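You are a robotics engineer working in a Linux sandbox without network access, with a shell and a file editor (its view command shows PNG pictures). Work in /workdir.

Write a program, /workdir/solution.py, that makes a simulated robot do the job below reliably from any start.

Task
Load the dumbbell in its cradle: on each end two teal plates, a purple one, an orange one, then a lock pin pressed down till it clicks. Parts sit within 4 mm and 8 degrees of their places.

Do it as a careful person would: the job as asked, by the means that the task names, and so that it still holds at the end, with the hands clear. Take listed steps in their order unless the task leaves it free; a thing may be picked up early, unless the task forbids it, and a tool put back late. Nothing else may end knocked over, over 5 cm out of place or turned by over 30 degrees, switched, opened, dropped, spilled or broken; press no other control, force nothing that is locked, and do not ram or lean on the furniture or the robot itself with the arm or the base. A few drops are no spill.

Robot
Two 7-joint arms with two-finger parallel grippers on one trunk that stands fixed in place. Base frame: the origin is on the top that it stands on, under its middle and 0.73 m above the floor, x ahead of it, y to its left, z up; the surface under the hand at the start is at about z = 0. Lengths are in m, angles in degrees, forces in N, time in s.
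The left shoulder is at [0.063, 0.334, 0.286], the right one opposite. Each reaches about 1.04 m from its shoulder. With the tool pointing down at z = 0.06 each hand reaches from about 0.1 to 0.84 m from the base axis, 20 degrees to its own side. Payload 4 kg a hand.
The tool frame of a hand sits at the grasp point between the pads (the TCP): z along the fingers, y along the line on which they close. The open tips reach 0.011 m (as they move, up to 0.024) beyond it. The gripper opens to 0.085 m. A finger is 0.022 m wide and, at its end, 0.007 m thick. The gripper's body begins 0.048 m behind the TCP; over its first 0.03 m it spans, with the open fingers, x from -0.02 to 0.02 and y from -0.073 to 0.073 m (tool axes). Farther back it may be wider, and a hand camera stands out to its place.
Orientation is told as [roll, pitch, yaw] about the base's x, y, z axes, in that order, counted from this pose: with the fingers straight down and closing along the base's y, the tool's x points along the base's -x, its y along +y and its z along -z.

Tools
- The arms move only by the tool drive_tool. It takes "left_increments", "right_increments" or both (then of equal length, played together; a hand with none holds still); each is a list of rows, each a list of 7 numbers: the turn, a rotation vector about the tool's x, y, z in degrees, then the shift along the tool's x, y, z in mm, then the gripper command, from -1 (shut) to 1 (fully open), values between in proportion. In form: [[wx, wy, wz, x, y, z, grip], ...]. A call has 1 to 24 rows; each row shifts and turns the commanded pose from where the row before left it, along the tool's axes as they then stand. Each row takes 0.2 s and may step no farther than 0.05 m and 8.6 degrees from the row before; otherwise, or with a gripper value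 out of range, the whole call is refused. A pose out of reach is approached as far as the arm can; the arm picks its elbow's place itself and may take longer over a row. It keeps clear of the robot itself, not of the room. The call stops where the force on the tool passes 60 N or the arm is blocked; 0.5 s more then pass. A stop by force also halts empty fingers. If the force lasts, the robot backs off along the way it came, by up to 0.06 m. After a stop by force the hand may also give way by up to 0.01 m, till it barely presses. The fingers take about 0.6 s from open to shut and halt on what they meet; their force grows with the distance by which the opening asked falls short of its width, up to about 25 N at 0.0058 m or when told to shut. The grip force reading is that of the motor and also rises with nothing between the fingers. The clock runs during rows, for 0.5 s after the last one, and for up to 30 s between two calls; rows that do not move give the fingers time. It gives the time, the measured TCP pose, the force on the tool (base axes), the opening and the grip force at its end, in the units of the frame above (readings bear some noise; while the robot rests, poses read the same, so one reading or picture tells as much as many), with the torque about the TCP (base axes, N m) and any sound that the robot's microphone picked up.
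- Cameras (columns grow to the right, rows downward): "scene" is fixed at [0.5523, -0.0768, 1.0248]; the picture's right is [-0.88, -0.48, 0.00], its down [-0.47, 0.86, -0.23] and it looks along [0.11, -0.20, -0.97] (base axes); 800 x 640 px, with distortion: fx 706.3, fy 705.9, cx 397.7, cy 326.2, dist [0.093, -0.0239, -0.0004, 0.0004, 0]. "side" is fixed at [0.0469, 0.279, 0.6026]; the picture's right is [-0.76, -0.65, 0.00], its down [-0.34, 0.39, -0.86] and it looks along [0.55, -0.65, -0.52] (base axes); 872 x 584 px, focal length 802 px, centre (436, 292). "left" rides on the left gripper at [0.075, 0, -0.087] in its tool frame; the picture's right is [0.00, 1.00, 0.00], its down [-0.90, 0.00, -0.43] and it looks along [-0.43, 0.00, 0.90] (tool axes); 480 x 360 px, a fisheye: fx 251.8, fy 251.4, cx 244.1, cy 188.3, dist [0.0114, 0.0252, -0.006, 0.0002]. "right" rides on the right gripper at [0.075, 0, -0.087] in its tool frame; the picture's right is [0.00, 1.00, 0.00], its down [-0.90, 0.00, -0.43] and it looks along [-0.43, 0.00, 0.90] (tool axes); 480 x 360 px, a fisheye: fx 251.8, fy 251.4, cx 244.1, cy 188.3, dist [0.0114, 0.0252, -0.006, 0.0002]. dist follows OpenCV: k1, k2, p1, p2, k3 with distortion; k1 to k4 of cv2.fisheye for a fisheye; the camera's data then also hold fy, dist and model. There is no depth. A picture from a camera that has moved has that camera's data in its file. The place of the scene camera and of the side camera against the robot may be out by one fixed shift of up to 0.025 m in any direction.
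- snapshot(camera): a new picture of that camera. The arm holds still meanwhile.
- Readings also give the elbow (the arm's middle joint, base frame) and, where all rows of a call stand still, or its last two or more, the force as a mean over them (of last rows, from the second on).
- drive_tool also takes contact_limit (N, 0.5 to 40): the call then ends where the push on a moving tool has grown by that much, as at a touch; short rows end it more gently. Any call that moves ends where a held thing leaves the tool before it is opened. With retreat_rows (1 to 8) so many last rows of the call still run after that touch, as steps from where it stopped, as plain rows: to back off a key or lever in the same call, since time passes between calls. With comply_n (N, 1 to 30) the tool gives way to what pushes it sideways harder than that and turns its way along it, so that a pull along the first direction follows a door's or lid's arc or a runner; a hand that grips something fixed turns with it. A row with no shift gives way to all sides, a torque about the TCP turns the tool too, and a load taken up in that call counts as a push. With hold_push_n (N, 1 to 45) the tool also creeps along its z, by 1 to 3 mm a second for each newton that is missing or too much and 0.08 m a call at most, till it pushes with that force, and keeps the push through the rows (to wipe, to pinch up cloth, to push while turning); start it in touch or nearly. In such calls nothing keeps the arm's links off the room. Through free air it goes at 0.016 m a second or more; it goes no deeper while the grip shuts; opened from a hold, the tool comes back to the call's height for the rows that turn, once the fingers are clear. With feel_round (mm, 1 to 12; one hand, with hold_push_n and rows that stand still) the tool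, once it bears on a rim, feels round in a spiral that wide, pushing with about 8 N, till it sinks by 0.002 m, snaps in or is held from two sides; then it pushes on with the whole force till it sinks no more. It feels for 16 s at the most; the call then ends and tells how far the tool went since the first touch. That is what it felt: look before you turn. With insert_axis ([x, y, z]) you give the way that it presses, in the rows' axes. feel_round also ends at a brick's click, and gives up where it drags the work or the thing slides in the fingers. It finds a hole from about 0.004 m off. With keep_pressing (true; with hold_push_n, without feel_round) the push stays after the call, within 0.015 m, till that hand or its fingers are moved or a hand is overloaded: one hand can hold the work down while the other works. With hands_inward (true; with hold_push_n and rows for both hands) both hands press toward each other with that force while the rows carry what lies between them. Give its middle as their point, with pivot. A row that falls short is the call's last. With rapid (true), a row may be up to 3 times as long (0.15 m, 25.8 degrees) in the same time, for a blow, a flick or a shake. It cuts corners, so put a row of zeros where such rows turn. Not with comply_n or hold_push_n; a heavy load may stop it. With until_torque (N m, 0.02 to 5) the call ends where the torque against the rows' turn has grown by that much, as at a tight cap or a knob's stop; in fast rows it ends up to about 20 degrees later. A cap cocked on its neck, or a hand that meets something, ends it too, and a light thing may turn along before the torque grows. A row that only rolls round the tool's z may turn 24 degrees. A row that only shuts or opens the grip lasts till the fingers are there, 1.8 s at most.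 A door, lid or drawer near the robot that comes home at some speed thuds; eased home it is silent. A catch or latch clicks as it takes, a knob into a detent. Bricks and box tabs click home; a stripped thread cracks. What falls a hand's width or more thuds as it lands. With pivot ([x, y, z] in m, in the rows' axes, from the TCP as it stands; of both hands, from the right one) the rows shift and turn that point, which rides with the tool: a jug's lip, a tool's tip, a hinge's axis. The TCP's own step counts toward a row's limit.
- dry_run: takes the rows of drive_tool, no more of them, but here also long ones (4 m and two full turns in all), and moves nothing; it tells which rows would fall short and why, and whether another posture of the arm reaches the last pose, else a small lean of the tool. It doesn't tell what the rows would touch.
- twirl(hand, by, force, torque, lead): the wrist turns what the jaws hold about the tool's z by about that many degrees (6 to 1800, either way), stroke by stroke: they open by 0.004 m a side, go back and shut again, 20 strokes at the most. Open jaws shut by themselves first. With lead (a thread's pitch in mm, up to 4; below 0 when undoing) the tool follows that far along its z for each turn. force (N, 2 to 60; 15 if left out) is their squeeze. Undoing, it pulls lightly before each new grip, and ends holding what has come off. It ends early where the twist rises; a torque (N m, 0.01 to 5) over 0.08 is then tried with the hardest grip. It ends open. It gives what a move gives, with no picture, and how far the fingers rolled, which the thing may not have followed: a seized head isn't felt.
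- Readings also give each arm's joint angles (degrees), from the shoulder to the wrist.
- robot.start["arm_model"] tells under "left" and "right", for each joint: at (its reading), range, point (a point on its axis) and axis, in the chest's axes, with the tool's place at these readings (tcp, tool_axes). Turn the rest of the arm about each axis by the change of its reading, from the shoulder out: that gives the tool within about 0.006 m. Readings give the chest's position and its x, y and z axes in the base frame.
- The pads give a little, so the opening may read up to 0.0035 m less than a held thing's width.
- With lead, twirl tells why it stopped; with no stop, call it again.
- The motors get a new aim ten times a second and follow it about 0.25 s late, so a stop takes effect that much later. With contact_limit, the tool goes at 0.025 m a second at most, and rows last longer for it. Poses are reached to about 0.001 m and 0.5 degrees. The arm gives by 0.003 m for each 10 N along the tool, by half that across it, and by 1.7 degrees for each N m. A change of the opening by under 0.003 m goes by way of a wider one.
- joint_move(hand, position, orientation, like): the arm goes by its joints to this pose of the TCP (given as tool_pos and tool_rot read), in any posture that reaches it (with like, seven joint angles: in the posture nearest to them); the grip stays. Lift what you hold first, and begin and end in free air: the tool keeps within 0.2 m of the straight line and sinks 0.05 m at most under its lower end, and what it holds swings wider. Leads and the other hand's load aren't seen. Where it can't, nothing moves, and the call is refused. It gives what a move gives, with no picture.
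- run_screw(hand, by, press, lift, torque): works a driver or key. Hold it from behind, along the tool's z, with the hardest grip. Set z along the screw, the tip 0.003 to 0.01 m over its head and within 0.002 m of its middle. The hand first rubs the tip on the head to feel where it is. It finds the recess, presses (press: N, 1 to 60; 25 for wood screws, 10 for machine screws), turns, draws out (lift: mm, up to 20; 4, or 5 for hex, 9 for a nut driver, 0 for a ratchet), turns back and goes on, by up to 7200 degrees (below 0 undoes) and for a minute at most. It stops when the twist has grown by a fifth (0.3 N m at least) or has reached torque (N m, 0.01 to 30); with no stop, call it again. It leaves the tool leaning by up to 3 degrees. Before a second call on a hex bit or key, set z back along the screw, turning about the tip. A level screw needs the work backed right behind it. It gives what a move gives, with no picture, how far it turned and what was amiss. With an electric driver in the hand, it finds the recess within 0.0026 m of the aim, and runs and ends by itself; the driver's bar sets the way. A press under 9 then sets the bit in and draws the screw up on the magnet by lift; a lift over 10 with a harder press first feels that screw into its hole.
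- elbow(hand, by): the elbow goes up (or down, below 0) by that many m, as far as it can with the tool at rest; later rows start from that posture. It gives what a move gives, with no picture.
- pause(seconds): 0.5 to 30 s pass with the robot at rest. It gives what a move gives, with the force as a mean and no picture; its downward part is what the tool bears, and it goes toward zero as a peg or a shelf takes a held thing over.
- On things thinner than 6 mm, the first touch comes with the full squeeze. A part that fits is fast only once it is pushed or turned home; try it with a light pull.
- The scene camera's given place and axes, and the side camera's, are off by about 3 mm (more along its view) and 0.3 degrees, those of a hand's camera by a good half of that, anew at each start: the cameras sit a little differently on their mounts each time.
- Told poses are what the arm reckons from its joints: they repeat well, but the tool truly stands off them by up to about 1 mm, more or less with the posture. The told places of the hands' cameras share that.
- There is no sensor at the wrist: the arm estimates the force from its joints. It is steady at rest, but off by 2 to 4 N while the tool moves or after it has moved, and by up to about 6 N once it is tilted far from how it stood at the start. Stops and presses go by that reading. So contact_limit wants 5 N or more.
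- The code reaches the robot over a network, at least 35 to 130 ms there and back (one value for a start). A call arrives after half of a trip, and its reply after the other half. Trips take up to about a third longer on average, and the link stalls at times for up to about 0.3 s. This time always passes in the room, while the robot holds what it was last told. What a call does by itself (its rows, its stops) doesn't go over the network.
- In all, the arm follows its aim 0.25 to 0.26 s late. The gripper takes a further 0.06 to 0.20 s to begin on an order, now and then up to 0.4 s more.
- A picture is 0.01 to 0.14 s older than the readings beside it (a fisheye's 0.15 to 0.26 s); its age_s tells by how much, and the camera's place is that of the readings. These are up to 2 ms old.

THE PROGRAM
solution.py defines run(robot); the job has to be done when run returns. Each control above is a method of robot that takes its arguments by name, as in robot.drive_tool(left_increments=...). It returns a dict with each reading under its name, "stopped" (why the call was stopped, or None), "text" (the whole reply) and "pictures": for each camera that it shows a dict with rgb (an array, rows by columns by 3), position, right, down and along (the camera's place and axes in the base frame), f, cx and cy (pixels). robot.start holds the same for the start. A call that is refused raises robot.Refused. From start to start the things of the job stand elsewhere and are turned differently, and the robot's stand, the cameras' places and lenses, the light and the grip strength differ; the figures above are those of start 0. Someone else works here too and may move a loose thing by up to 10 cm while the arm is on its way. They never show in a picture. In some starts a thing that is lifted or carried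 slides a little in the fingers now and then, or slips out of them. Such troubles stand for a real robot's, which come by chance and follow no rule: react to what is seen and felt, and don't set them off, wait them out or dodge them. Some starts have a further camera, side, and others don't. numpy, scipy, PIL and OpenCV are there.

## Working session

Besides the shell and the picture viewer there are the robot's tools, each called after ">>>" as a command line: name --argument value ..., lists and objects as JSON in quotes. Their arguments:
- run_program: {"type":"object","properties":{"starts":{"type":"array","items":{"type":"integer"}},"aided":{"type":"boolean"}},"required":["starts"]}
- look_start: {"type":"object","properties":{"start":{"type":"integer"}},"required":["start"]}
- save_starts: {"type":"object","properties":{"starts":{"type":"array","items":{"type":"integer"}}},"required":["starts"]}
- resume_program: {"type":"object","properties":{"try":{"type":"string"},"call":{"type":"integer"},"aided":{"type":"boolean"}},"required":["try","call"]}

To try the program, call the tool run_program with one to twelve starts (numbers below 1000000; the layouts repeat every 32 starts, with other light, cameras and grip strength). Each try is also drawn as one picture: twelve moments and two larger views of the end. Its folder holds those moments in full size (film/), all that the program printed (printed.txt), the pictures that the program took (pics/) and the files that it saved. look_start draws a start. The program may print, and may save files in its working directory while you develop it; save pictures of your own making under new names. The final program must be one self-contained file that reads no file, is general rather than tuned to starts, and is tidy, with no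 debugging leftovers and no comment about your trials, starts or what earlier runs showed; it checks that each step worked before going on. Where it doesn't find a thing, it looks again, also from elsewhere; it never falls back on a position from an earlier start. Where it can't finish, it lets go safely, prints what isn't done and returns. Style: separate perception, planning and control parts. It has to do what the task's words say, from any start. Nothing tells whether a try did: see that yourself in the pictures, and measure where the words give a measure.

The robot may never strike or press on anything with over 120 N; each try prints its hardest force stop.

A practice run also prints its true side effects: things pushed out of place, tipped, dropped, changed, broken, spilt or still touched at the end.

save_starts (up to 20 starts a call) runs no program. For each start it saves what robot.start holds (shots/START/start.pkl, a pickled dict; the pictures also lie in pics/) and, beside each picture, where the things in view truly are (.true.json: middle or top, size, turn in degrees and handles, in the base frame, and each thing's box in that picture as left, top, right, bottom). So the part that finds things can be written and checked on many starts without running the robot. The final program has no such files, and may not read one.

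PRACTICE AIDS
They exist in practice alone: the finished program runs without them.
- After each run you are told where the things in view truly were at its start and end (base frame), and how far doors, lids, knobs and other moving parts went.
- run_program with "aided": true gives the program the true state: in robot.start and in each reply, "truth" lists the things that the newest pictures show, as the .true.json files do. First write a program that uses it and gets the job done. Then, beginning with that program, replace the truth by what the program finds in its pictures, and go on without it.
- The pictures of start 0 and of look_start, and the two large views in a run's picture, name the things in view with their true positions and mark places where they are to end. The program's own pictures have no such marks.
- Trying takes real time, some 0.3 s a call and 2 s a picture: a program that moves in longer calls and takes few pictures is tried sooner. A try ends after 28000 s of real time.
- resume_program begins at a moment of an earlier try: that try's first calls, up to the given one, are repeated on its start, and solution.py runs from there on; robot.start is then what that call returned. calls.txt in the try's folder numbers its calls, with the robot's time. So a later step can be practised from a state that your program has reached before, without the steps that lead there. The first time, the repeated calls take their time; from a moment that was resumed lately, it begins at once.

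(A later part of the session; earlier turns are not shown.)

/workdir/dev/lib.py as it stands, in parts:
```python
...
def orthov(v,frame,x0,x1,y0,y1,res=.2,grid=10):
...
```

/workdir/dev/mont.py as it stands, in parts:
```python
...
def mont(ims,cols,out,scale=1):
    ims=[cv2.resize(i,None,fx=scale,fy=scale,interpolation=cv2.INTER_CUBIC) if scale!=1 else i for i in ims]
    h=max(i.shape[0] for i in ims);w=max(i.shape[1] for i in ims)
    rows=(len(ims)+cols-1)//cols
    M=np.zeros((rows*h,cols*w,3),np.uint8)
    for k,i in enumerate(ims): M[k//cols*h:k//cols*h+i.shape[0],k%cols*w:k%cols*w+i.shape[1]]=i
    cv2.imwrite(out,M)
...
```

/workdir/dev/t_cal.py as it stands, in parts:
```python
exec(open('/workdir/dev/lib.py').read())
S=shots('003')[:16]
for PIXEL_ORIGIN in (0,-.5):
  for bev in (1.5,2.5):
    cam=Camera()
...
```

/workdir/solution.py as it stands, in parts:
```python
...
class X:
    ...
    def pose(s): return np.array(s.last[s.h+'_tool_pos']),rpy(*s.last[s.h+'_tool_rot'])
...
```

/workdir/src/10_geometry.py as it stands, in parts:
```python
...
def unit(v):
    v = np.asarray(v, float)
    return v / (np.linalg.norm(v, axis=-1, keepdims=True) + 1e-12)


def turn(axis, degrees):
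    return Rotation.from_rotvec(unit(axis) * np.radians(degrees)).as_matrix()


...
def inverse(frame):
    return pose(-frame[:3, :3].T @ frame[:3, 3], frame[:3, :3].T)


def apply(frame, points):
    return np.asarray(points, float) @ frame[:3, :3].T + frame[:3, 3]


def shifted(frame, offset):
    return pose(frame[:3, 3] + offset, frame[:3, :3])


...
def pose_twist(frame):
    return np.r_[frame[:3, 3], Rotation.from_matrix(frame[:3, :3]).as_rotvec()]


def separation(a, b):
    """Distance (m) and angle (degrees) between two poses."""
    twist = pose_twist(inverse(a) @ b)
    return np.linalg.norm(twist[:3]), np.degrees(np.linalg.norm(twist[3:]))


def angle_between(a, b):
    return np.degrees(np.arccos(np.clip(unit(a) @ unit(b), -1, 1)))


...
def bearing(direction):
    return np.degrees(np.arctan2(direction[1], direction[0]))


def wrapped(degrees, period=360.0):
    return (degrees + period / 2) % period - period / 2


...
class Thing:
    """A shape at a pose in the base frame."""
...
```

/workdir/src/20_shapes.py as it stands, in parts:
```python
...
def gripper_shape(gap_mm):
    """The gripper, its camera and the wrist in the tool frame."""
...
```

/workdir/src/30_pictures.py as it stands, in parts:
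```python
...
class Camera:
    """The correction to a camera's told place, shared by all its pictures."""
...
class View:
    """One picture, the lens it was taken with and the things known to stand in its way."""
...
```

View /workdir/v/m.png

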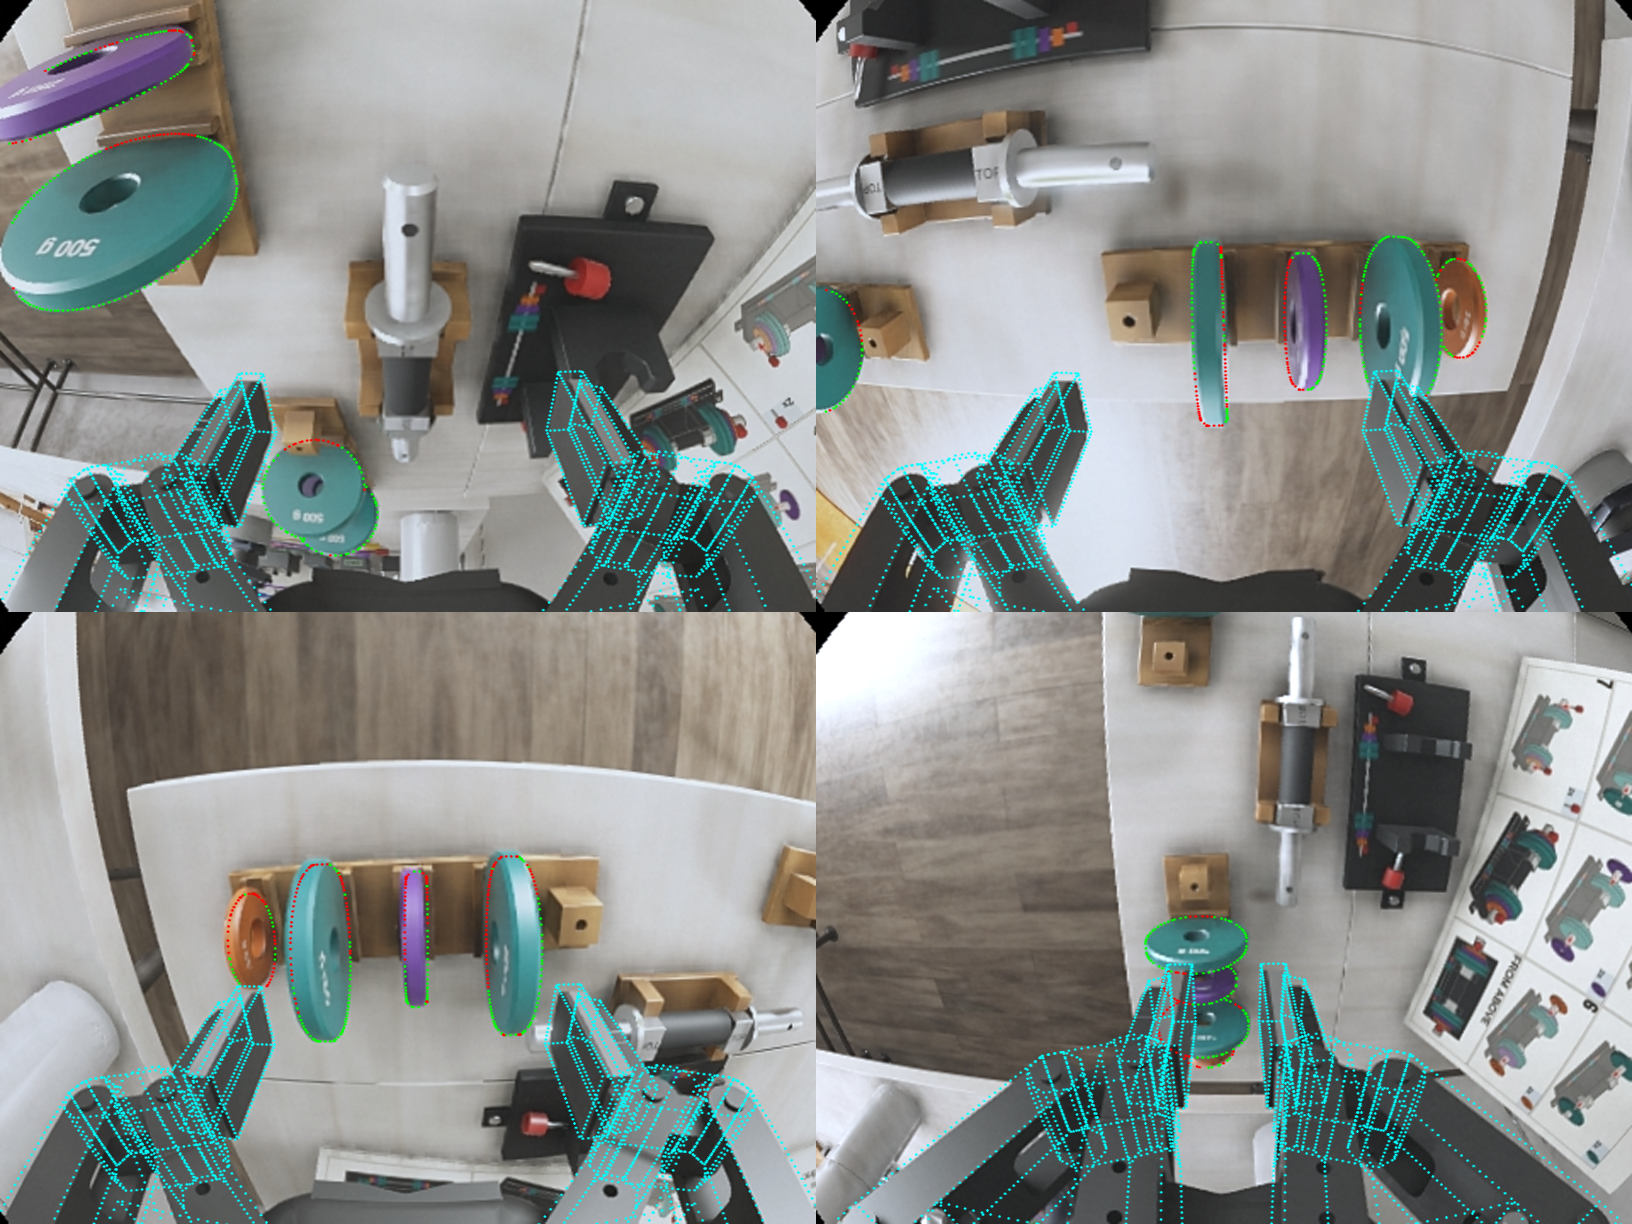

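```bash
cd /workdir
cat > src/60_arm.py <<'E'
# ======================================================================================
# Control: one arm
# ======================================================================================

class Trouble(Exception):
    """A step did not go as planned."""


class Arm:
    """Moves one hand in the base frame and keeps its latest readings."""

    MAX_ROWS = 24

    def __init__(self, robot, hand):
        self.robot, self.hand = robot, hand
        self.reply = robot.start
        self.reach = Reach(robot.start, hand)
        self.camera = Camera()
        self.aim = self.tool
        self.opening = self.gap

    def _read(self, name):
        return np.array(self.reply[f"{self.hand}_{name}"], float)

    @property
    def tool(self):
        axes = Rotation.from_euler("xyz", self._read("tool_rot"), degrees=True).as_matrix()
        return pose(self._read("tool_pos"), axes @ DOWN)

    @property
    def force(self):
        return self._read("wrist_force")

    @property
    def gap(self):
        return float(self._read("finger_gap"))

    @property
    def gripper(self):
        return Thing("gripper", gripper_shape(round(self.gap / MM)), self.tool)

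    def _row(self, start, end):
        twist = pose_twist(inverse(start) @ end)
        command = np.clip(2 * self.opening / FULL_OPENING - 1, -1, 1)
        return [float(v) for v in (*np.degrees(twist[3:]), *(twist[:3] / MM), command)]

    def follow(self, poses, **options):
        """Drives through the poses, one row each. Returns why it stopped early, or None."""
        for first in range(0, len(poses), self.MAX_ROWS):
            batch = poses[first:first + self.MAX_ROWS]
            rows = [self._row(a, b) for a, b in zip([self.aim, *batch], batch)]
            self.reply = self.robot.drive_tool(**{f"{self.hand}_increments": rows}, **options)
            if self.reply["stopped"]:
                self.aim = self.tool
                return self.reply["stopped"]
            self.aim = batch[-1]
        return None

    def move(self, *waypoints, step=30 * MM, rest=0):
        """Moves through free air, then stands still for some rows."""
        poses = self.reach.path([self.aim, *waypoints], step)
        stopped = self.follow(poses + [poses[-1]] * rest)
        if stopped:
            raise Trouble(f"the {self.hand} arm was stopped: {stopped}")
        off, askew = separation(self.tool, self.aim)
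        if off > 8 * MM or askew > 4:
            self.aim = self.tool
            raise Trouble(f"the {self.hand} arm fell short by {off / MM:.0f} mm")

    def set_opening(self, opening):
        self.opening = opening
        self.follow([self.aim])

    def look(self, held=()):
        """A picture from the hand's camera; the arm has to be at rest."""
        picture = self.robot.snapshot(camera=self.hand)["pictures"][self.hand]
        return View(picture, self.camera, [self.gripper, *held])
E
cat > src/50_reach.py <<'E'
# ======================================================================================
# Planning, part 1: what the arm can reach
# ======================================================================================

DOWN = np.diag([-1.0, 1.0, -1.0])
FULL_OPENING = 0.085
CAMERA_PLACE = np.array([0.075, 0.0, -0.087])
CAMERA_SIGHT = unit([-0.43, 0.0, 0.90])


def downward(yaw, lean=(0, 0, 0)):
    """Tool axes: fingers down at this yaw, then leant by a rotation vector (degrees)."""
    return Rotation.from_rotvec(lean, degrees=True).as_matrix() @ turn(Z, yaw) @ DOWN


def viewpoint(target, axes, distance):
    """The tool pose from which the hand's camera has the target in the middle of its picture."""
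    return pose(target - axes @ (CAMERA_PLACE + distance * CAMERA_SIGHT), axes)


class Reach:
    """The arm as a shoulder, an elbow that is up and a wrist."""

    def __init__(self, start, hand):
        model = start["arm_model"][hand]
        chest = pose(start["chest position"], np.array(start["chest axes"]).T)
        joints = apply(chest, model["point"])
        self.shoulder = np.r_[joints[0, :2], joints[1, 2]]
        self.upper = np.linalg.norm(joints[3] - joints[1])
        self.fore = np.linalg.norm(joints[5] - joints[3])
        self.hand = np.linalg.norm(apply(chest, model["tcp"]) - joints[5])
        self.limits = np.abs(model["range"]).max(1)

    def wrist(self, tool):
        return tool[:3, 3] - self.hand * tool[:3, 2]

    def _lean_and_yaw(self, tool):
        """The inverse of `downward`, with the yaw counted within the last joint's range."""
        lean = unit(np.cross(-Z, tool[:3, 2])) * angle_between(-Z, tool[:3, 2])
        level = Rotation.from_rotvec(-lean, degrees=True).as_matrix() @ tool[:3, :3] @ DOWN
        middle = bearing(self.wrist(tool) - self.shoulder) + 180
        return lean, middle + wrapped(bearing(level[:, 0]) - middle)

    def path(self, waypoints, step, swing=8.0):
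        """Poses along straight lines, close enough to be rows; the wrist never rolls past its end."""
        poses = []
        for start, end in zip(waypoints, waypoints[1:]):
            (lean0, yaw0), (lean1, yaw1) = self._lean_and_yaw(start), self._lean_and_yaw(end)
            if abs(wrapped(yaw1 - yaw0)) < 20:
                yaw1 = yaw0 + wrapped(yaw1 - yaw0)
            shift = end[:3, 3] - start[:3, 3]
            angle = abs(yaw1 - yaw0) + np.linalg.norm(lean1 - lean0)
            count = int(np.ceil(max(np.linalg.norm(shift) / step, angle / swing, 1e-9)))
            poses += [pose(start[:3, 3] + share * shift,
                           downward(yaw0 + share * (yaw1 - yaw0), lean0 + share * (lean1 - lean0)))
                      for share in np.arange(1, count + 1) / count]
        return poses
E
cat > dev/hooks.py <<'E'

# ---- dev hooks ----
import pickle as _pk, time as _tm
_SHOTS=[]
class _Spy:
    def __init__(s,r): s._r=r; s.start=r.start; s.Refused=r.Refused; s.state=r.start; s.n=0
    def __getattr__(s,name):
        f=getattr(s._r,name)
        def g(**k):
            r=f(**k); s.n+=1
            if name=='snapshot':
                p=dict(r['pictures'][k['camera']]);p['cam']=k['camera'];p['tag']='%d:%d'%(len(_SHOTS),s.n)
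                p['state']={a:b for a,b in s.state.items() if a not in('pictures','arm_model')};p['truth']=r.get('truth')
                _SHOTS.append(p); print('  [%d] shot %d %s'%(s.n,len(_SHOTS)-1,k['camera']),flush=True)
            elif name!='dry_run':
                s.state=r; h='left' if 'left_increments' in k else 'right'
                o={a:b for a,b in k.items() if 'incr' not in a}
                known=('time_s','left','right','chest')
                extra=[l for l in r['text'].split('\n') if not l.startswith(known)]
                print('  [%d] %s'%(s.n,name[:5]),len(k.get(h+'_increments',[])),o or '','t',r['time_s'],np.round(np.array(r[h+'_tool_pos'])*1e3,1).tolist(),r[h+'_tool_rot'],'F',r[h+'_wrist_force'],'T',r[h+'_torque'],'gap',round(r[h+'_finger_gap']*1e3,1),r[h+'_finger_force'],'q',[round(q) for q in r[h+'_joint angles']],*extra,flush=True)
            return r
        return g
_run=run
def run(robot):
    t=_tm.time()
    try: _run(_Spy(robot))
    finally:
        _pk.dump(_SHOTS,open('shots.pkl','wb')); print('real time %.0f s, cpu %.0f s'%(_tm.time()-t,_tm.process_time()))
E
cat > dev/build.py <<'E'
import glob,sys
parts=[open(f).read().strip('\n') for f in sorted(glob.glob('/workdir/src/*.py'))]
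s='\n\n\n'.join(parts)+'\n'
for f in sys.argv[1:]:
    if f!='--dev': s+='\n'+open(f).read()
if '--dev' in sys.argv: s+=open('/workdir/dev/hooks.py').read()
open('/workdir/solution.py','w').write(s)
compile(s,'solution.py','exec');print(len(s.split('\n')),'lines')
E
cat > dev/e_views.py <<'E'
def run(robot):
    L=Arm(robot,'left');L.move(shifted(L.tool,[-.08,.3,0]))
    a=Arm(robot,'right');a.reply=L.reply
    T={t['name']:t for t in robot.start['truth']}
    rest=np.array(T['bar rest']['centre']);C=np.array([.54,-.405,.04])
    B=np.array(T['dumbbell bar']['centre']);K=np.array([.38,-.222,.04])
    a.move(pose([.45,-.35,.25],downward(90)))
    for t,yaw,lean,d in [(C,90,(0,0,0),.2),(C,90,(-25,0,0),.2),(C,90,(-25,0,0),.32),(B,90,(-25,0,0),.2),(B,90,(0,0,0),.2),(K,90,(-25,0,0),.23),(K,90,(0,0,0),.23),
                         (C,135,(0,0,0),.2),(C-.04*X,180,(0,0,0),.2),(C-.06*X,180,(0,25,0),.19),(B-.03*X,180,(0,20,0),.2),(B,180,(0,-25,0),.2),(K+.04*X,180,(0,15,0),.22),
                         (C,225,(0,0,0),.2),(C,270,(0,0,0),.2),(C,270,(-35,0,0),.2),(B,270,(0,0,0),.2),(B,270,(-45,0,0),.2),(K,270,(-55,0,0),.22),(K,270,(0,0,0),.22),(B,270,(0,0,0),.35)]:
        a.move(viewpoint(t,downward(yaw,lean),d),rest=4);a.look()
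    a.move(pose([.3,-.35,.3],downward(180)),rest=3)
    robot.snapshot(camera='scene')
E
python3 dev/build.py dev/e_views.py --dev
```

```text
717 lines
```

>>> run_program --starts '[0,7]' --aided true

```text
start 0: the program ran to its end; ended at 63 s after 46 calls; force stops 0; side effects: none; picture: runs/005_start0/film.png
truly, at the start (base frame, m): dumbbell bar middle [0.557, -0.305, 0.032], turned 178.0 degrees; large weight plate middle [0.317, -0.225, 0.054], turned -88.0 degrees; large weight plate middle [0.407, -0.222, 0.054], turned -88.0 degrees; medium weight plate middle [0.362, -0.224, 0.044], turned -88.0 degrees; small weight plate middle [0.272, -0.227, 0.037], turned -88.0 degrees; large weight plate middle [0.69, -0.207, 0.054], turned -94.0 degrees; large weight plate middle [0.825, -0.216, 0.054], turned -94.0 degrees; medium weight plate middle [0.735, -0.21, 0.044], turned -94.0 degrees; small weight plate middle [0.78, -0.213, 0.037], turned -94.0 degrees; lock pin middle [0.47, -0.407, 0.021], turned -102.0 degrees; lock pin middle [0.621, -0.384, 0.021], turned -18.0 degrees; dumbbell leaflet middle [0.463, -0.589, 0.133], turned 169.0 degrees; bar rest middle [0.557, -0.305, 0.019], turned 178.0 degrees; plate rack middle [0.362, -0.224, 0.019], turned -178.0 degrees
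truly, at the end (base frame, m): dumbbell bar middle [0.557, -0.305, 0.032], turned 178.0 degrees; large weight plate middle [0.317, -0.225, 0.054], turned -88.0 degrees; large weight plate middle [0.407, -0.222, 0.054], turned -88.0 degrees; medium weight plate middle [0.362, -0.224, 0.044], turned -88.0 degrees; small weight plate middle [0.272, -0.227, 0.037], turned -88.0 degrees; large weight plate middle [0.69, -0.207, 0.054], turned -94.0 degrees; large weight plate middle [0.825, -0.216, 0.054], turned -94.0 degrees; medium weight plate middle [0.735, -0.21, 0.044], turned -94.0 degrees; small weight plate middle [0.78, -0.213, 0.037], turned -94.0 degrees; lock pin middle [0.47, -0.407, 0.021], turned -102.0 degrees; lock pin middle [0.621, -0.384, 0.021], turned -18.0 degrees; plate rack middle [0.362, -0.224, 0.019], turned -178.0 degrees; dumbbell leaflet middle [0.463, -0.589, 0.133], turned 169.0 degrees; bar rest middle [0.557, -0.305, 0.019], turned 178.0 degrees
0.09] gap 85.1 0.1 q [1, 36, 17, 92, -12, 54, -25]
  [18] shot 7 right
  [19] drive 10  t 28.4 [511.1, -404.3, 133.4] [0.1, 0.0, 179.9] F [2.2, 0.1, 0.3] T [-0.04, 0.37, -0.04] gap 85.1 0.0 q [-6, 31, 5, 99, -3, 50, 12]
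  [20] shot 8 right
  [21] drive 8  t 30.8 [520.9, -404.0, 114.1] [0.2, -25.0, 179.9] F [-1.1, 0.3, 1.2] T [0.08, -0.15, -0.03] gap 85.1 0.0 q [-4, 50, 6, 70, -1, 84, 9]
  [22] shot 9 right
  [23] drive 8  t 33.0 [568.6, -304.2, 116.3] [-0.1, -20.2, 179.9] F [-0.6, 0.1, -0.2] T [-0.07, -0.16, -0.18] gap 85.1 0.0 q [4, 52, 5, 64, -4, 84, 0]
  [24] shot 10 right
  [25] drive 10  t 35.7 [527.0, -304.7, 121.4] [0.1, 24.9, -179.9] F [1.9, 0.0, -1.4] T [-0.1, 0.55, -0.02] gap 85.1 0.0 q [8, 24, 5, 124, -3, 7, -1]
  [26] shot 11 right
  [27] drive 10  t 38.4 [467.3, -221.6, 143.2] [0.0, -15.1, 179.8] F [1.0, -0.2, 0.7] T [0.15, 0.12, -0.06] gap 85.1 0.1 q [15, 36, 5, 90, -6, 69, -8]
  [28] shot 12 right
  [29] drive 12  t 41.4 [547.8, -396.7, 133.8] [0.0, -0.2, -135.3] F [0.5, 0.9, 0.8] T [-0.11, 0.15, -0.08] gap 85.1 0.0 q [-11, 35, -5, 92, 4, 54, 49]
  [30] shot 13 right
  [31] drive 10  t 44.0 [539.5, -394.0, 133.2] [0.0, -0.1, -90.2] F [1.4, -0.5, 0.3] T [0.12, 0.34, -0.07] gap 85.1 0.1 q [-19, 35, -17, 93, 13, 53, 87]
  [32] shot 14 right
  [33] drive 9  t 46.3 [539.7, -342.3, 110.5] [-0.2, -35.1, -90.1] F [1.0, -0.3, -0.5] T [0.16, 0.12, -0.22] gap 85.1 0.1 q [19, 44, 1, 92, 37, 63, 48]
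  [34] shot 15 right
  [35] drive 9  t 48.7 [556.8, -294.1, 125.2] [-0.1, -0.1, -90.1] F [-0.2, 0.4, 0.5] T [-0.13, 0.14, -0.05] gap 85.1 0.0 q [-7, 38, -18, 90, 13, 54, 75]
  [36] shot 16 right
  [37] drive 10  t 51.3 [556.8, -231.2, 89.9] [-0.3, -45.0, -90.0] F [1.0, 0.0, -0.3] T [0.17, 0.03, -0.19] gap 85.1 0.1 q [33, 57, 2, 74, 36, 79, 42]
  [38] shot 17 right
  [39] drive 11  t 54.1 [379.5, -119.2, 87.1] [0.1, -55.2, -90.1] F [2.8, -0.6, -1.2] T [0.27, 0.3, -0.32] gap 85.1 0.0 q [55, 59, -1, 81, 28, 90, 21]
  [40] shot 18 right
  [41] drive 11  t 57.0 [379.7, -201.3, 151.8] [0.0, -0.1, -89.9] F [1.0, 0.2, -0.2] T [0.0, 0.23, -0.15] gap 85.1 0.1 q [8, 19, -18, 118, 8, 45, 60]
  [42] shot 19 right
  [43] drive 11  t 59.7 [556.4, -229.3, 260.6] [0.0, -0.2, -89.9] F [0.0, 1.1, 0.6] T [-0.13, 0.22, 0.04] gap 85.1 0.1 q [2, 30, -16, 76, 8, 75, 72]
  [44] shot 20 right
  [45] drive 15  t 63.4 [300.0, -349.7, 300.2] [0.0, 0.0, -180.0] F [0.6, 0.9, -0.8] T [0.03, 0.14, 0.02] gap 85.1 0.1 q [-6, -8, -1, 115, 0, 73, 5]
  [46] shot 21 scene
real time 101 s, cpu 1 s

start 7: the program crashed; ended at 34 s after 23 calls; force stops 0; side effects: none; picture: runs/005_start7/film.png
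truly, at the start (base frame, m): dumbbell bar middle [0.721, -0.365, 0.02], turned -32.0 degrees; large weight plate middle [0.271, -0.3, 0.054], turned -81.0 degrees; large weight plate middle [0.36, -0.285, 0.054], turned -81.0 degrees; medium weight plate middle [0.316, -0.293, 0.044], turned -81.0 degrees; small weight plate middle [0.227, -0.307, 0.037], turned -81.0 degrees; large weight plate middle [0.695, -0.225, 0.054], turned -90.0 degrees; large weight plate middle [0.83, -0.225, 0.054], turned -90.0 degrees; medium weight plate middle [0.74, -0.225, 0.044], turned -90.0 degrees; small weight plate middle [0.785, -0.225, 0.037], turned -90.0 degrees; lock pin middle [0.437, -0.279, 0.021], turned 178.0 degrees; lock pin middle [0.623, -0.155, 0.021], turned -150.0 degrees; dumbbell leaflet middle [0.486, -0.642, 0.133], turned -170.0 degrees; bar rest middle [0.54, -0.305, 0.019], turned 180.0 degrees; plate rack middle [0.74, -0.225, 0.019], turned 180.0 degrees; plate rack middle [0.316, -0.293, 0.019], turned -171.0 degrees
truly, at the end (base frame, m): dumbbell bar middle [0.721, -0.365, 0.02], turned -32.0 degrees; large weight plate middle [0.271, -0.3, 0.054], turned -81.0 degrees; large weight plate middle [0.36, -0.285, 0.054], turned -81.0 degrees; medium weight plate middle [0.316, -0.293, 0.044], turned -81.0 degrees; small weight plate middle [0.227, -0.307, 0.037], turned -81.0 degrees; large weight plate middle [0.695, -0.225, 0.054], turned -90.0 degrees; large weight plate middle [0.83, -0.225, 0.054], turned -90.0 degrees; medium weight plate middle [0.74, -0.225, 0.044], turned -90.0 degrees; small weight plate middle [0.785, -0.225, 0.037], turned -90.0 degrees; lock pin middle [0.437, -0.279, 0.021], turned 178.0 degrees; lock pin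 middle [0.623, -0.155, 0.021], turned -150.0 degrees; bar rest middle [0.54, -0.305, 0.019], turned 180.0 degrees; plate rack middle [0.74, -0.225, 0.019], turned 180.0 degrees; bulging disc middle [0.905, -0.358, 0.005], turned 180.0 degrees; top knob middle [0.905, -0.425, 0.008], turned 180.0 degrees; small disc middle [0.905, -0.285, 0.004], turned 180.0 degrees
9.8] F [-0.8, 3.4, 0.5] T [-0.55, -0.11, -0.01] gap 85.1 0.1 q [-9, 34, 2, 93, -2, 53, -78]
  [4] shot 0 right
  [5] drive 8  t 10.5 [540.1, -375.7, 129.6] [0.1, 25.0, 89.9] F [-1.7, 1.0, 1.5] T [0.06, -0.33, 0.15] gap 85.1 0.1 q [21, 38, 17, 95, 18, 53, -108]
  [6] shot 1 right
  [7] drive 8  t 12.7 [539.6, -376.5, 249.4] [0.1, 25.0, 89.9] F [-1.0, 2.1, 0.1] T [-0.23, -0.03, 0.0] gap 85.1 0.1 q [21, 29, 18, 86, 17, 70, -102]
  [8] shot 2 right
  [9] drive 12  t 15.7 [720.3, -334.5, 109.6] [0.0, 25.0, 89.8] F [-1.0, 2.4, -0.8] T [-0.31, -0.14, 0.03] gap 85.1 0.0 q [16, 62, 15, 45, 12, 77, -101]
  [10] shot 3 right
  [11] drive 8  t 17.9 [720.9, -375.1, 113.3] [0.3, 0.1, 90.1] F [-0.5, 3.4, 0.7] T [-0.39, 0.01, 0.03] gap 85.1 0.0 q [-3, 59, 3, 46, -2, 75, -85]
  [12] shot 4 right
  [13] drive 17  t 21.9 [380.0, -192.5, 160.1] [0.1, 24.9, 89.9] F [-1.6, 0.9, 0.3] T [0.04, -0.09, 0.03] gap 85.1 0.0 q [48, 27, 12, 107, 16, 62, -136]
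  [14] shot 5 right
  [15] drive 8  t 24.1 [380.0, -245.6, 160.7] [-0.1, -0.1, 90.2] F [-1.3, 1.6, 1.0] T [-0.2, -0.15, 0.01] gap 85.1 0.1 q [17, 15, 4, 120, -1, 45, -103]
  [16] shot 6 right
  [17] drive 12  t 27.2 [548.1, -412.4, 132.4] [0.1, -0.1, 134.9] F [-1.9, 2.0, 0.7] T [-0.36, -0.24, 0.01] gap 85.1 0.0 q [-12, 35, -3, 91, 2, 54, -37]
  [18] shot 7 right
  [19] drive 10  t 29.8 [511.6, -403.9, 133.1] [0.2, 0.0, -179.9] F [-0.6, 2.3, -0.9] T [-0.28, -0.08, -0.01] gap 85.1 0.0 q [-20, 32, -16, 99, 12, 50, -1]
  [20] shot 8 right
  [21] drive 8  t 32.0 [521.8, -403.8, 113.8] [0.0, -25.0, 180.0] F [-1.0, 1.2, 2.4] T [-0.17, -0.13, 0.01] gap 85.1 0.1 q [-14, 52, -13, 69, 12, 86, 0]
  [22] shot 9 right
  [23] drive 12  t 34.2 [671.9, -375.2, 106.7] [0.0, -21.5, -179.8] F [0.6, 2.9, 1.4] T [-0.48, 0.01, 0.11] gap 85.1 0.0 q [-4, 80, -10, 4, 11, 118, 4]
real time 55 s, cpu 1 s
Traceback (most recent call last):
  File "solution.py", line 714, in run
    try: _run(_Spy(robot))
         ~~~~^^^^^^^^^^^^^
  File "solution.py", line 686, in run
    a.move(viewpoint(t,downward(yaw,lean),d),rest=4);a.look()
    ~~~~~~^^^^^^^^^^^^^^^^^^^^^^^^^^^^^^^^^^^^^^^^^^
  File "solution.py", line 665, in move
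    raise Trouble(f"the {self.hand} arm fell short by {off / MM:.0f} mm")
<run_path>.Trouble: the right arm fell short by 63 mm
```

```bash
cd /workdir; sed -i "s/S=shots('003')\[:16\]/S=shots('005_start0')[:21]/; s/for bev in (1.5,2.5)/for bev in (1.5,2,2.5)/; s/for PIXEL_ORIGIN in (0,-.5)/for PIXEL_ORIGIN in (0,)/" dev/t_cal.py; sed -i '/^ims=/,$d' dev/t_cal.py; cat >> dev/t_cal.py <<'E'
PIXEL_ORIGIN=0
ims=[orthov(V[1],pose([.54,-.405,.012]),-130,130,-65,65,.17),orthov(V[3],pose([.557,-.305,.032],turn(Z,-2)),-130,130,-40,40,.17),orthov(V[5],pose([.362,-.224,.010],turn(Z,2)),-130,130,-40,40,.17)]
cv2.imwrite('/workdir/v/m.png',np.vstack(ims))
E
python3 dev/t_cal.py
```

```text
0 1.5 1.9239411354064941 [ 2.21  0.55 -0.21  0.01 -0.11  0.27]
teal [ 317.8 -225.4   55.1] [ 0.8 -0.4  1.1] 2.0 524 0.04 0.21
teal [ 407.9 -222.3   55.4] [ 0.9 -0.3  1.4] 1.9 708 0.0 0.27
purple [ 362.7 -223.5   45.3] [0.7 0.5 1.3] 1.9 381 -0.06 0.21
orange [ 272.7 -226.7   37.9] [0.7 0.3 0.9] 2.2 173 -0.02 0.17
teal [ 691.1 -207.4   55.7] [ 1.1 -0.4  1.7] -3.4 337 0.02 0.2
teal [ 826.5 -216.3   55.1] [ 1.5 -0.3  1.1] -3.6 73 0.01 0.15
purple [ 736.5 -210.    45.8] [ 1.5 -0.   1.8] -3.7 98 -0.03 0.16
orange [ 781.6 -213.2   38. ] [ 1.6 -0.2  1. ] -3.5 61 -0.01 0.17
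0 2 1.8378312587738037 [ 2.32  0.52  0.   -0.02 -0.14  0.34]
teal [ 317.9 -225.2   55.3] [ 0.9 -0.2  1.3] 2.1 526 0.15 0.27
teal [ 408.2 -222.3   55.6] [ 1.2 -0.3  1.6] 2.0 740 0.08 0.34
purple [ 362.8 -223.4   45.6] [0.8 0.6 1.6] 2.0 405 -0.04 0.19
orange [ 273.  -226.5   38.3] [1.  0.5 1.3] 2.5 167 0.1 0.22
teal [ 690.7 -207.9   56. ] [ 0.7 -0.9  2. ] -3.1 340 0.02 0.21
teal [ 826.  -216.8   55.4] [ 1.  -0.8  1.4] -3.4 71 0.05 0.14
purple [ 736.4 -210.5   45.7] [ 1.4 -0.5  1.7] -3.4 98 0.0 0.16
orange [ 781.8 -213.9   38.4] [ 1.8 -0.9  1.4] -4.2 54 0.02 0.17
0 2.5 1.8257901668548584 [ 2.36  0.57  0.01 -0.03 -0.16  0.38]
teal [ 318.  -225.2   55.6] [ 1.  -0.2  1.6] 2.1 521 0.21 0.32
teal [ 408.4 -222.4   55.9] [ 1.4 -0.4  1.9] 2.0 730 0.13 0.38
purple [ 362.7 -223.4   46. ] [0.7 0.6 2. ] 2.0 404 0.01 0.22
orange [ 273.  -226.4   38.5] [1.  0.6 1.5] 3.0 170 0.14 0.29
teal [ 690.3 -208.3   56.3] [ 0.3 -1.3  2.3] -2.8 338 0.05 0.24
teal [ 825.6 -217.1   55.8] [ 0.6 -1.1  1.8] -3.2 70 0.08 0.15
purple [ 736.5 -210.8   45.8] [ 1.5 -0.8  1.8] -3.3 91 0.0 0.18
orange [ 781.5 -214.4   38.9] [ 1.5 -1.4  1.9] -3.8 55 0.03 0.12
```

View /workdir/v/m.png

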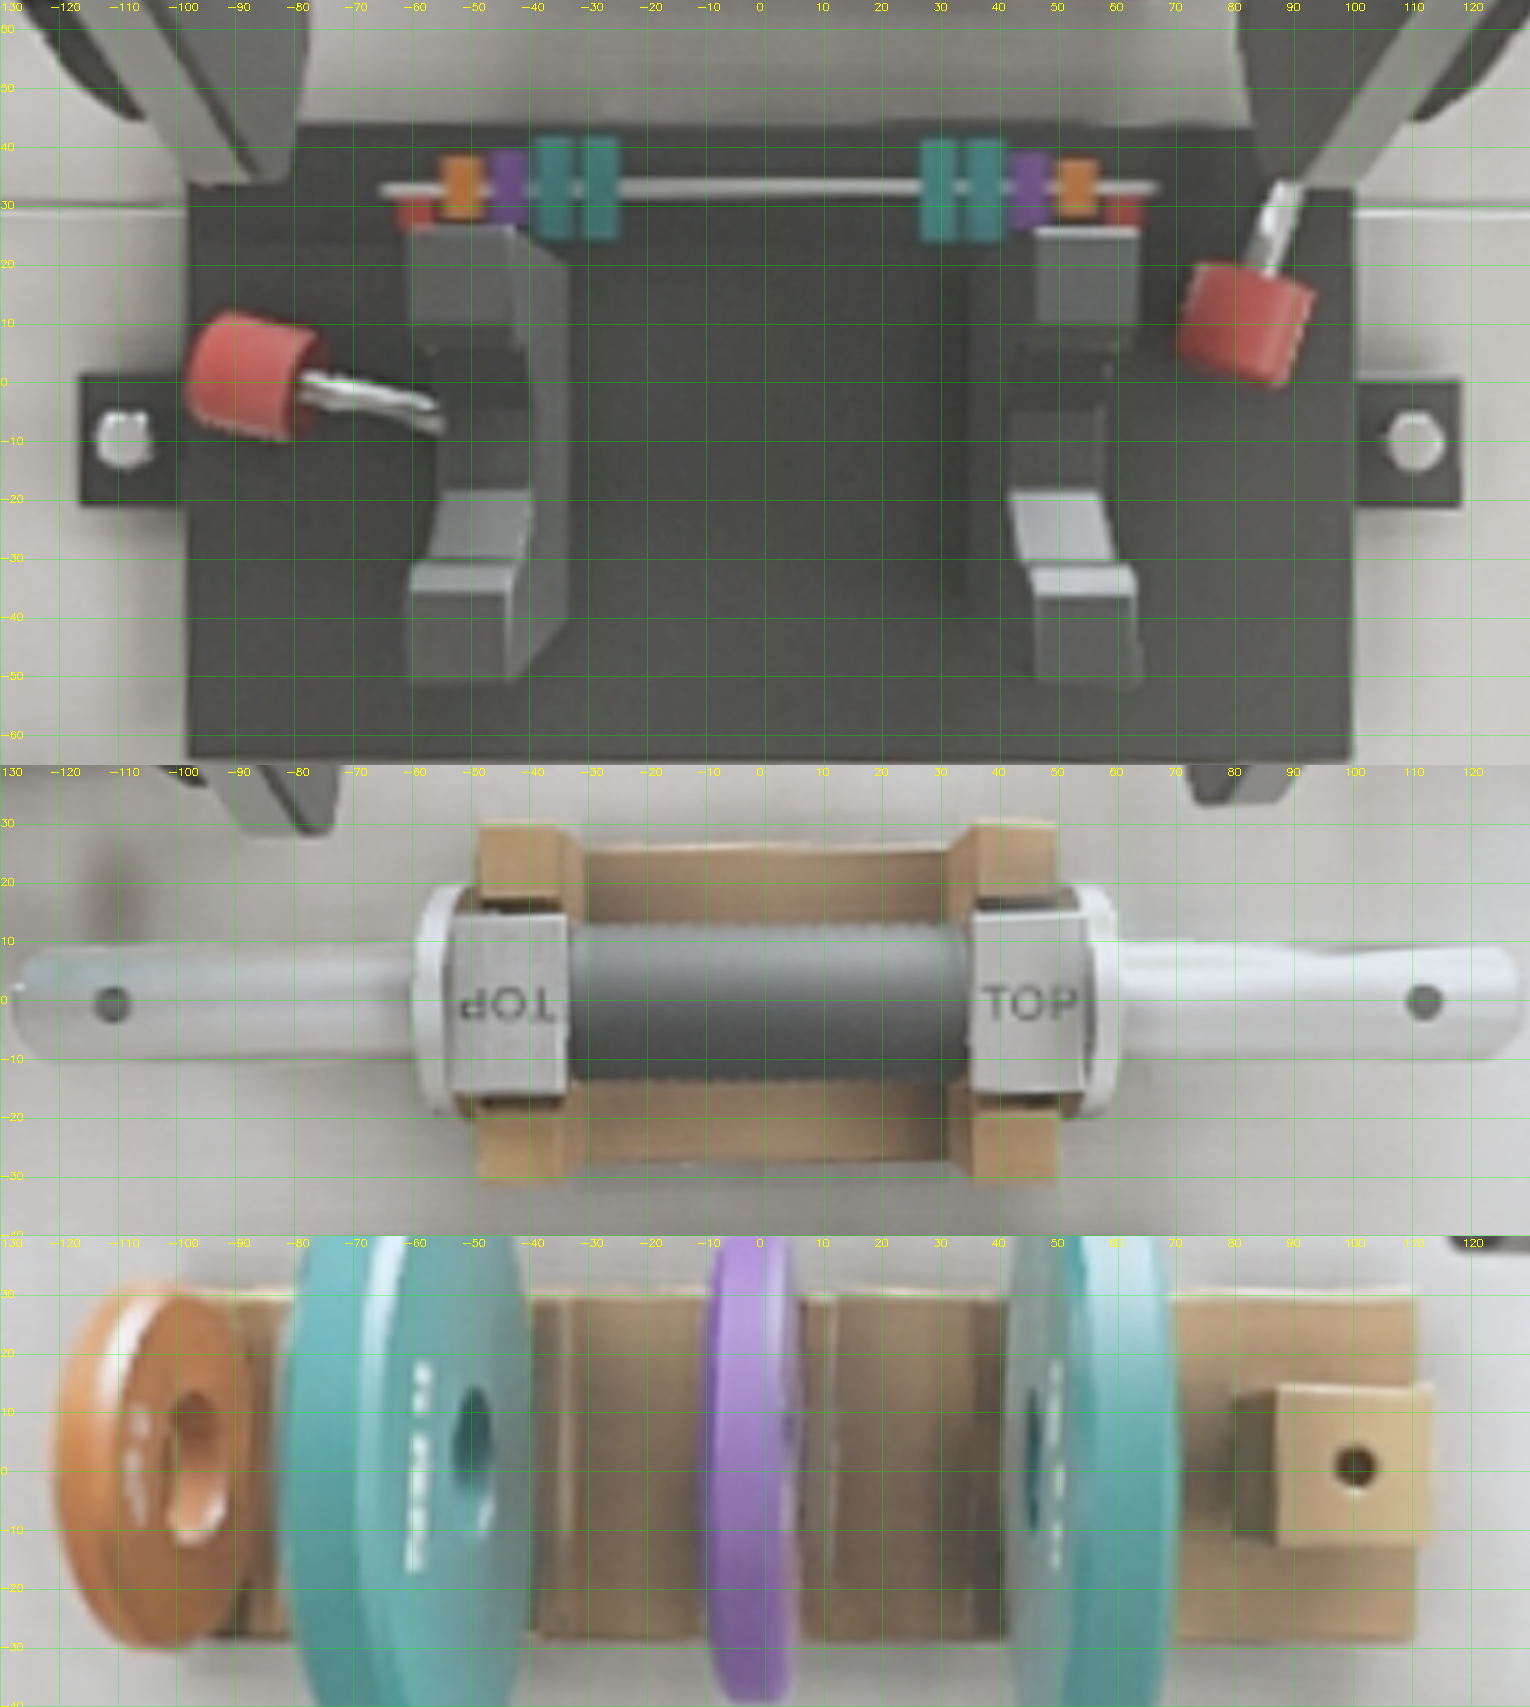

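```bash
cd /workdir; sed -i "s/for bev in (1.5,2,2.5)/for bev in (1.5,)/" dev/t_cal.py;  sed -i '/^ims=/,$d' dev/t_cal.py; cat >> dev/t_cal.py <<'E'
YZ=np.column_stack([Y,Z,X]);XZ=np.column_stack([X,Z,-Y])
rk=pose([.3627,-.2235,0],turn(Z,2));br=pose([.5575,-.305,0],turn(Z,-2))
ims=[orthov(V[9],pose([.5405+.047,-.415,0],YZ),-45,45,0,80,.12,5),
 orthov(V[10],br@pose([.055,0,0],YZ),-45,45,-10,70,.12,5),
 orthov(V[12],rk@pose([.051,0,0],YZ),-45,45,20,100,.12,5),
 orthov(V[18],rk@pose([0,.030,0],XZ),25,115,-10,70,.12,5),
 orthov(V[17],br@pose([0,.0,0],XZ),20,130,0,60,.147,5),
 orthov(V[1],pose([.621,-.384,.0213],turn(Z,-18-90)),-30,30,-20,20,.08,5)]
mont(ims,2,'/workdir/v/m.png')
E
python3 dev/t_cal.py >/dev/null
```

```text
(no output)
```

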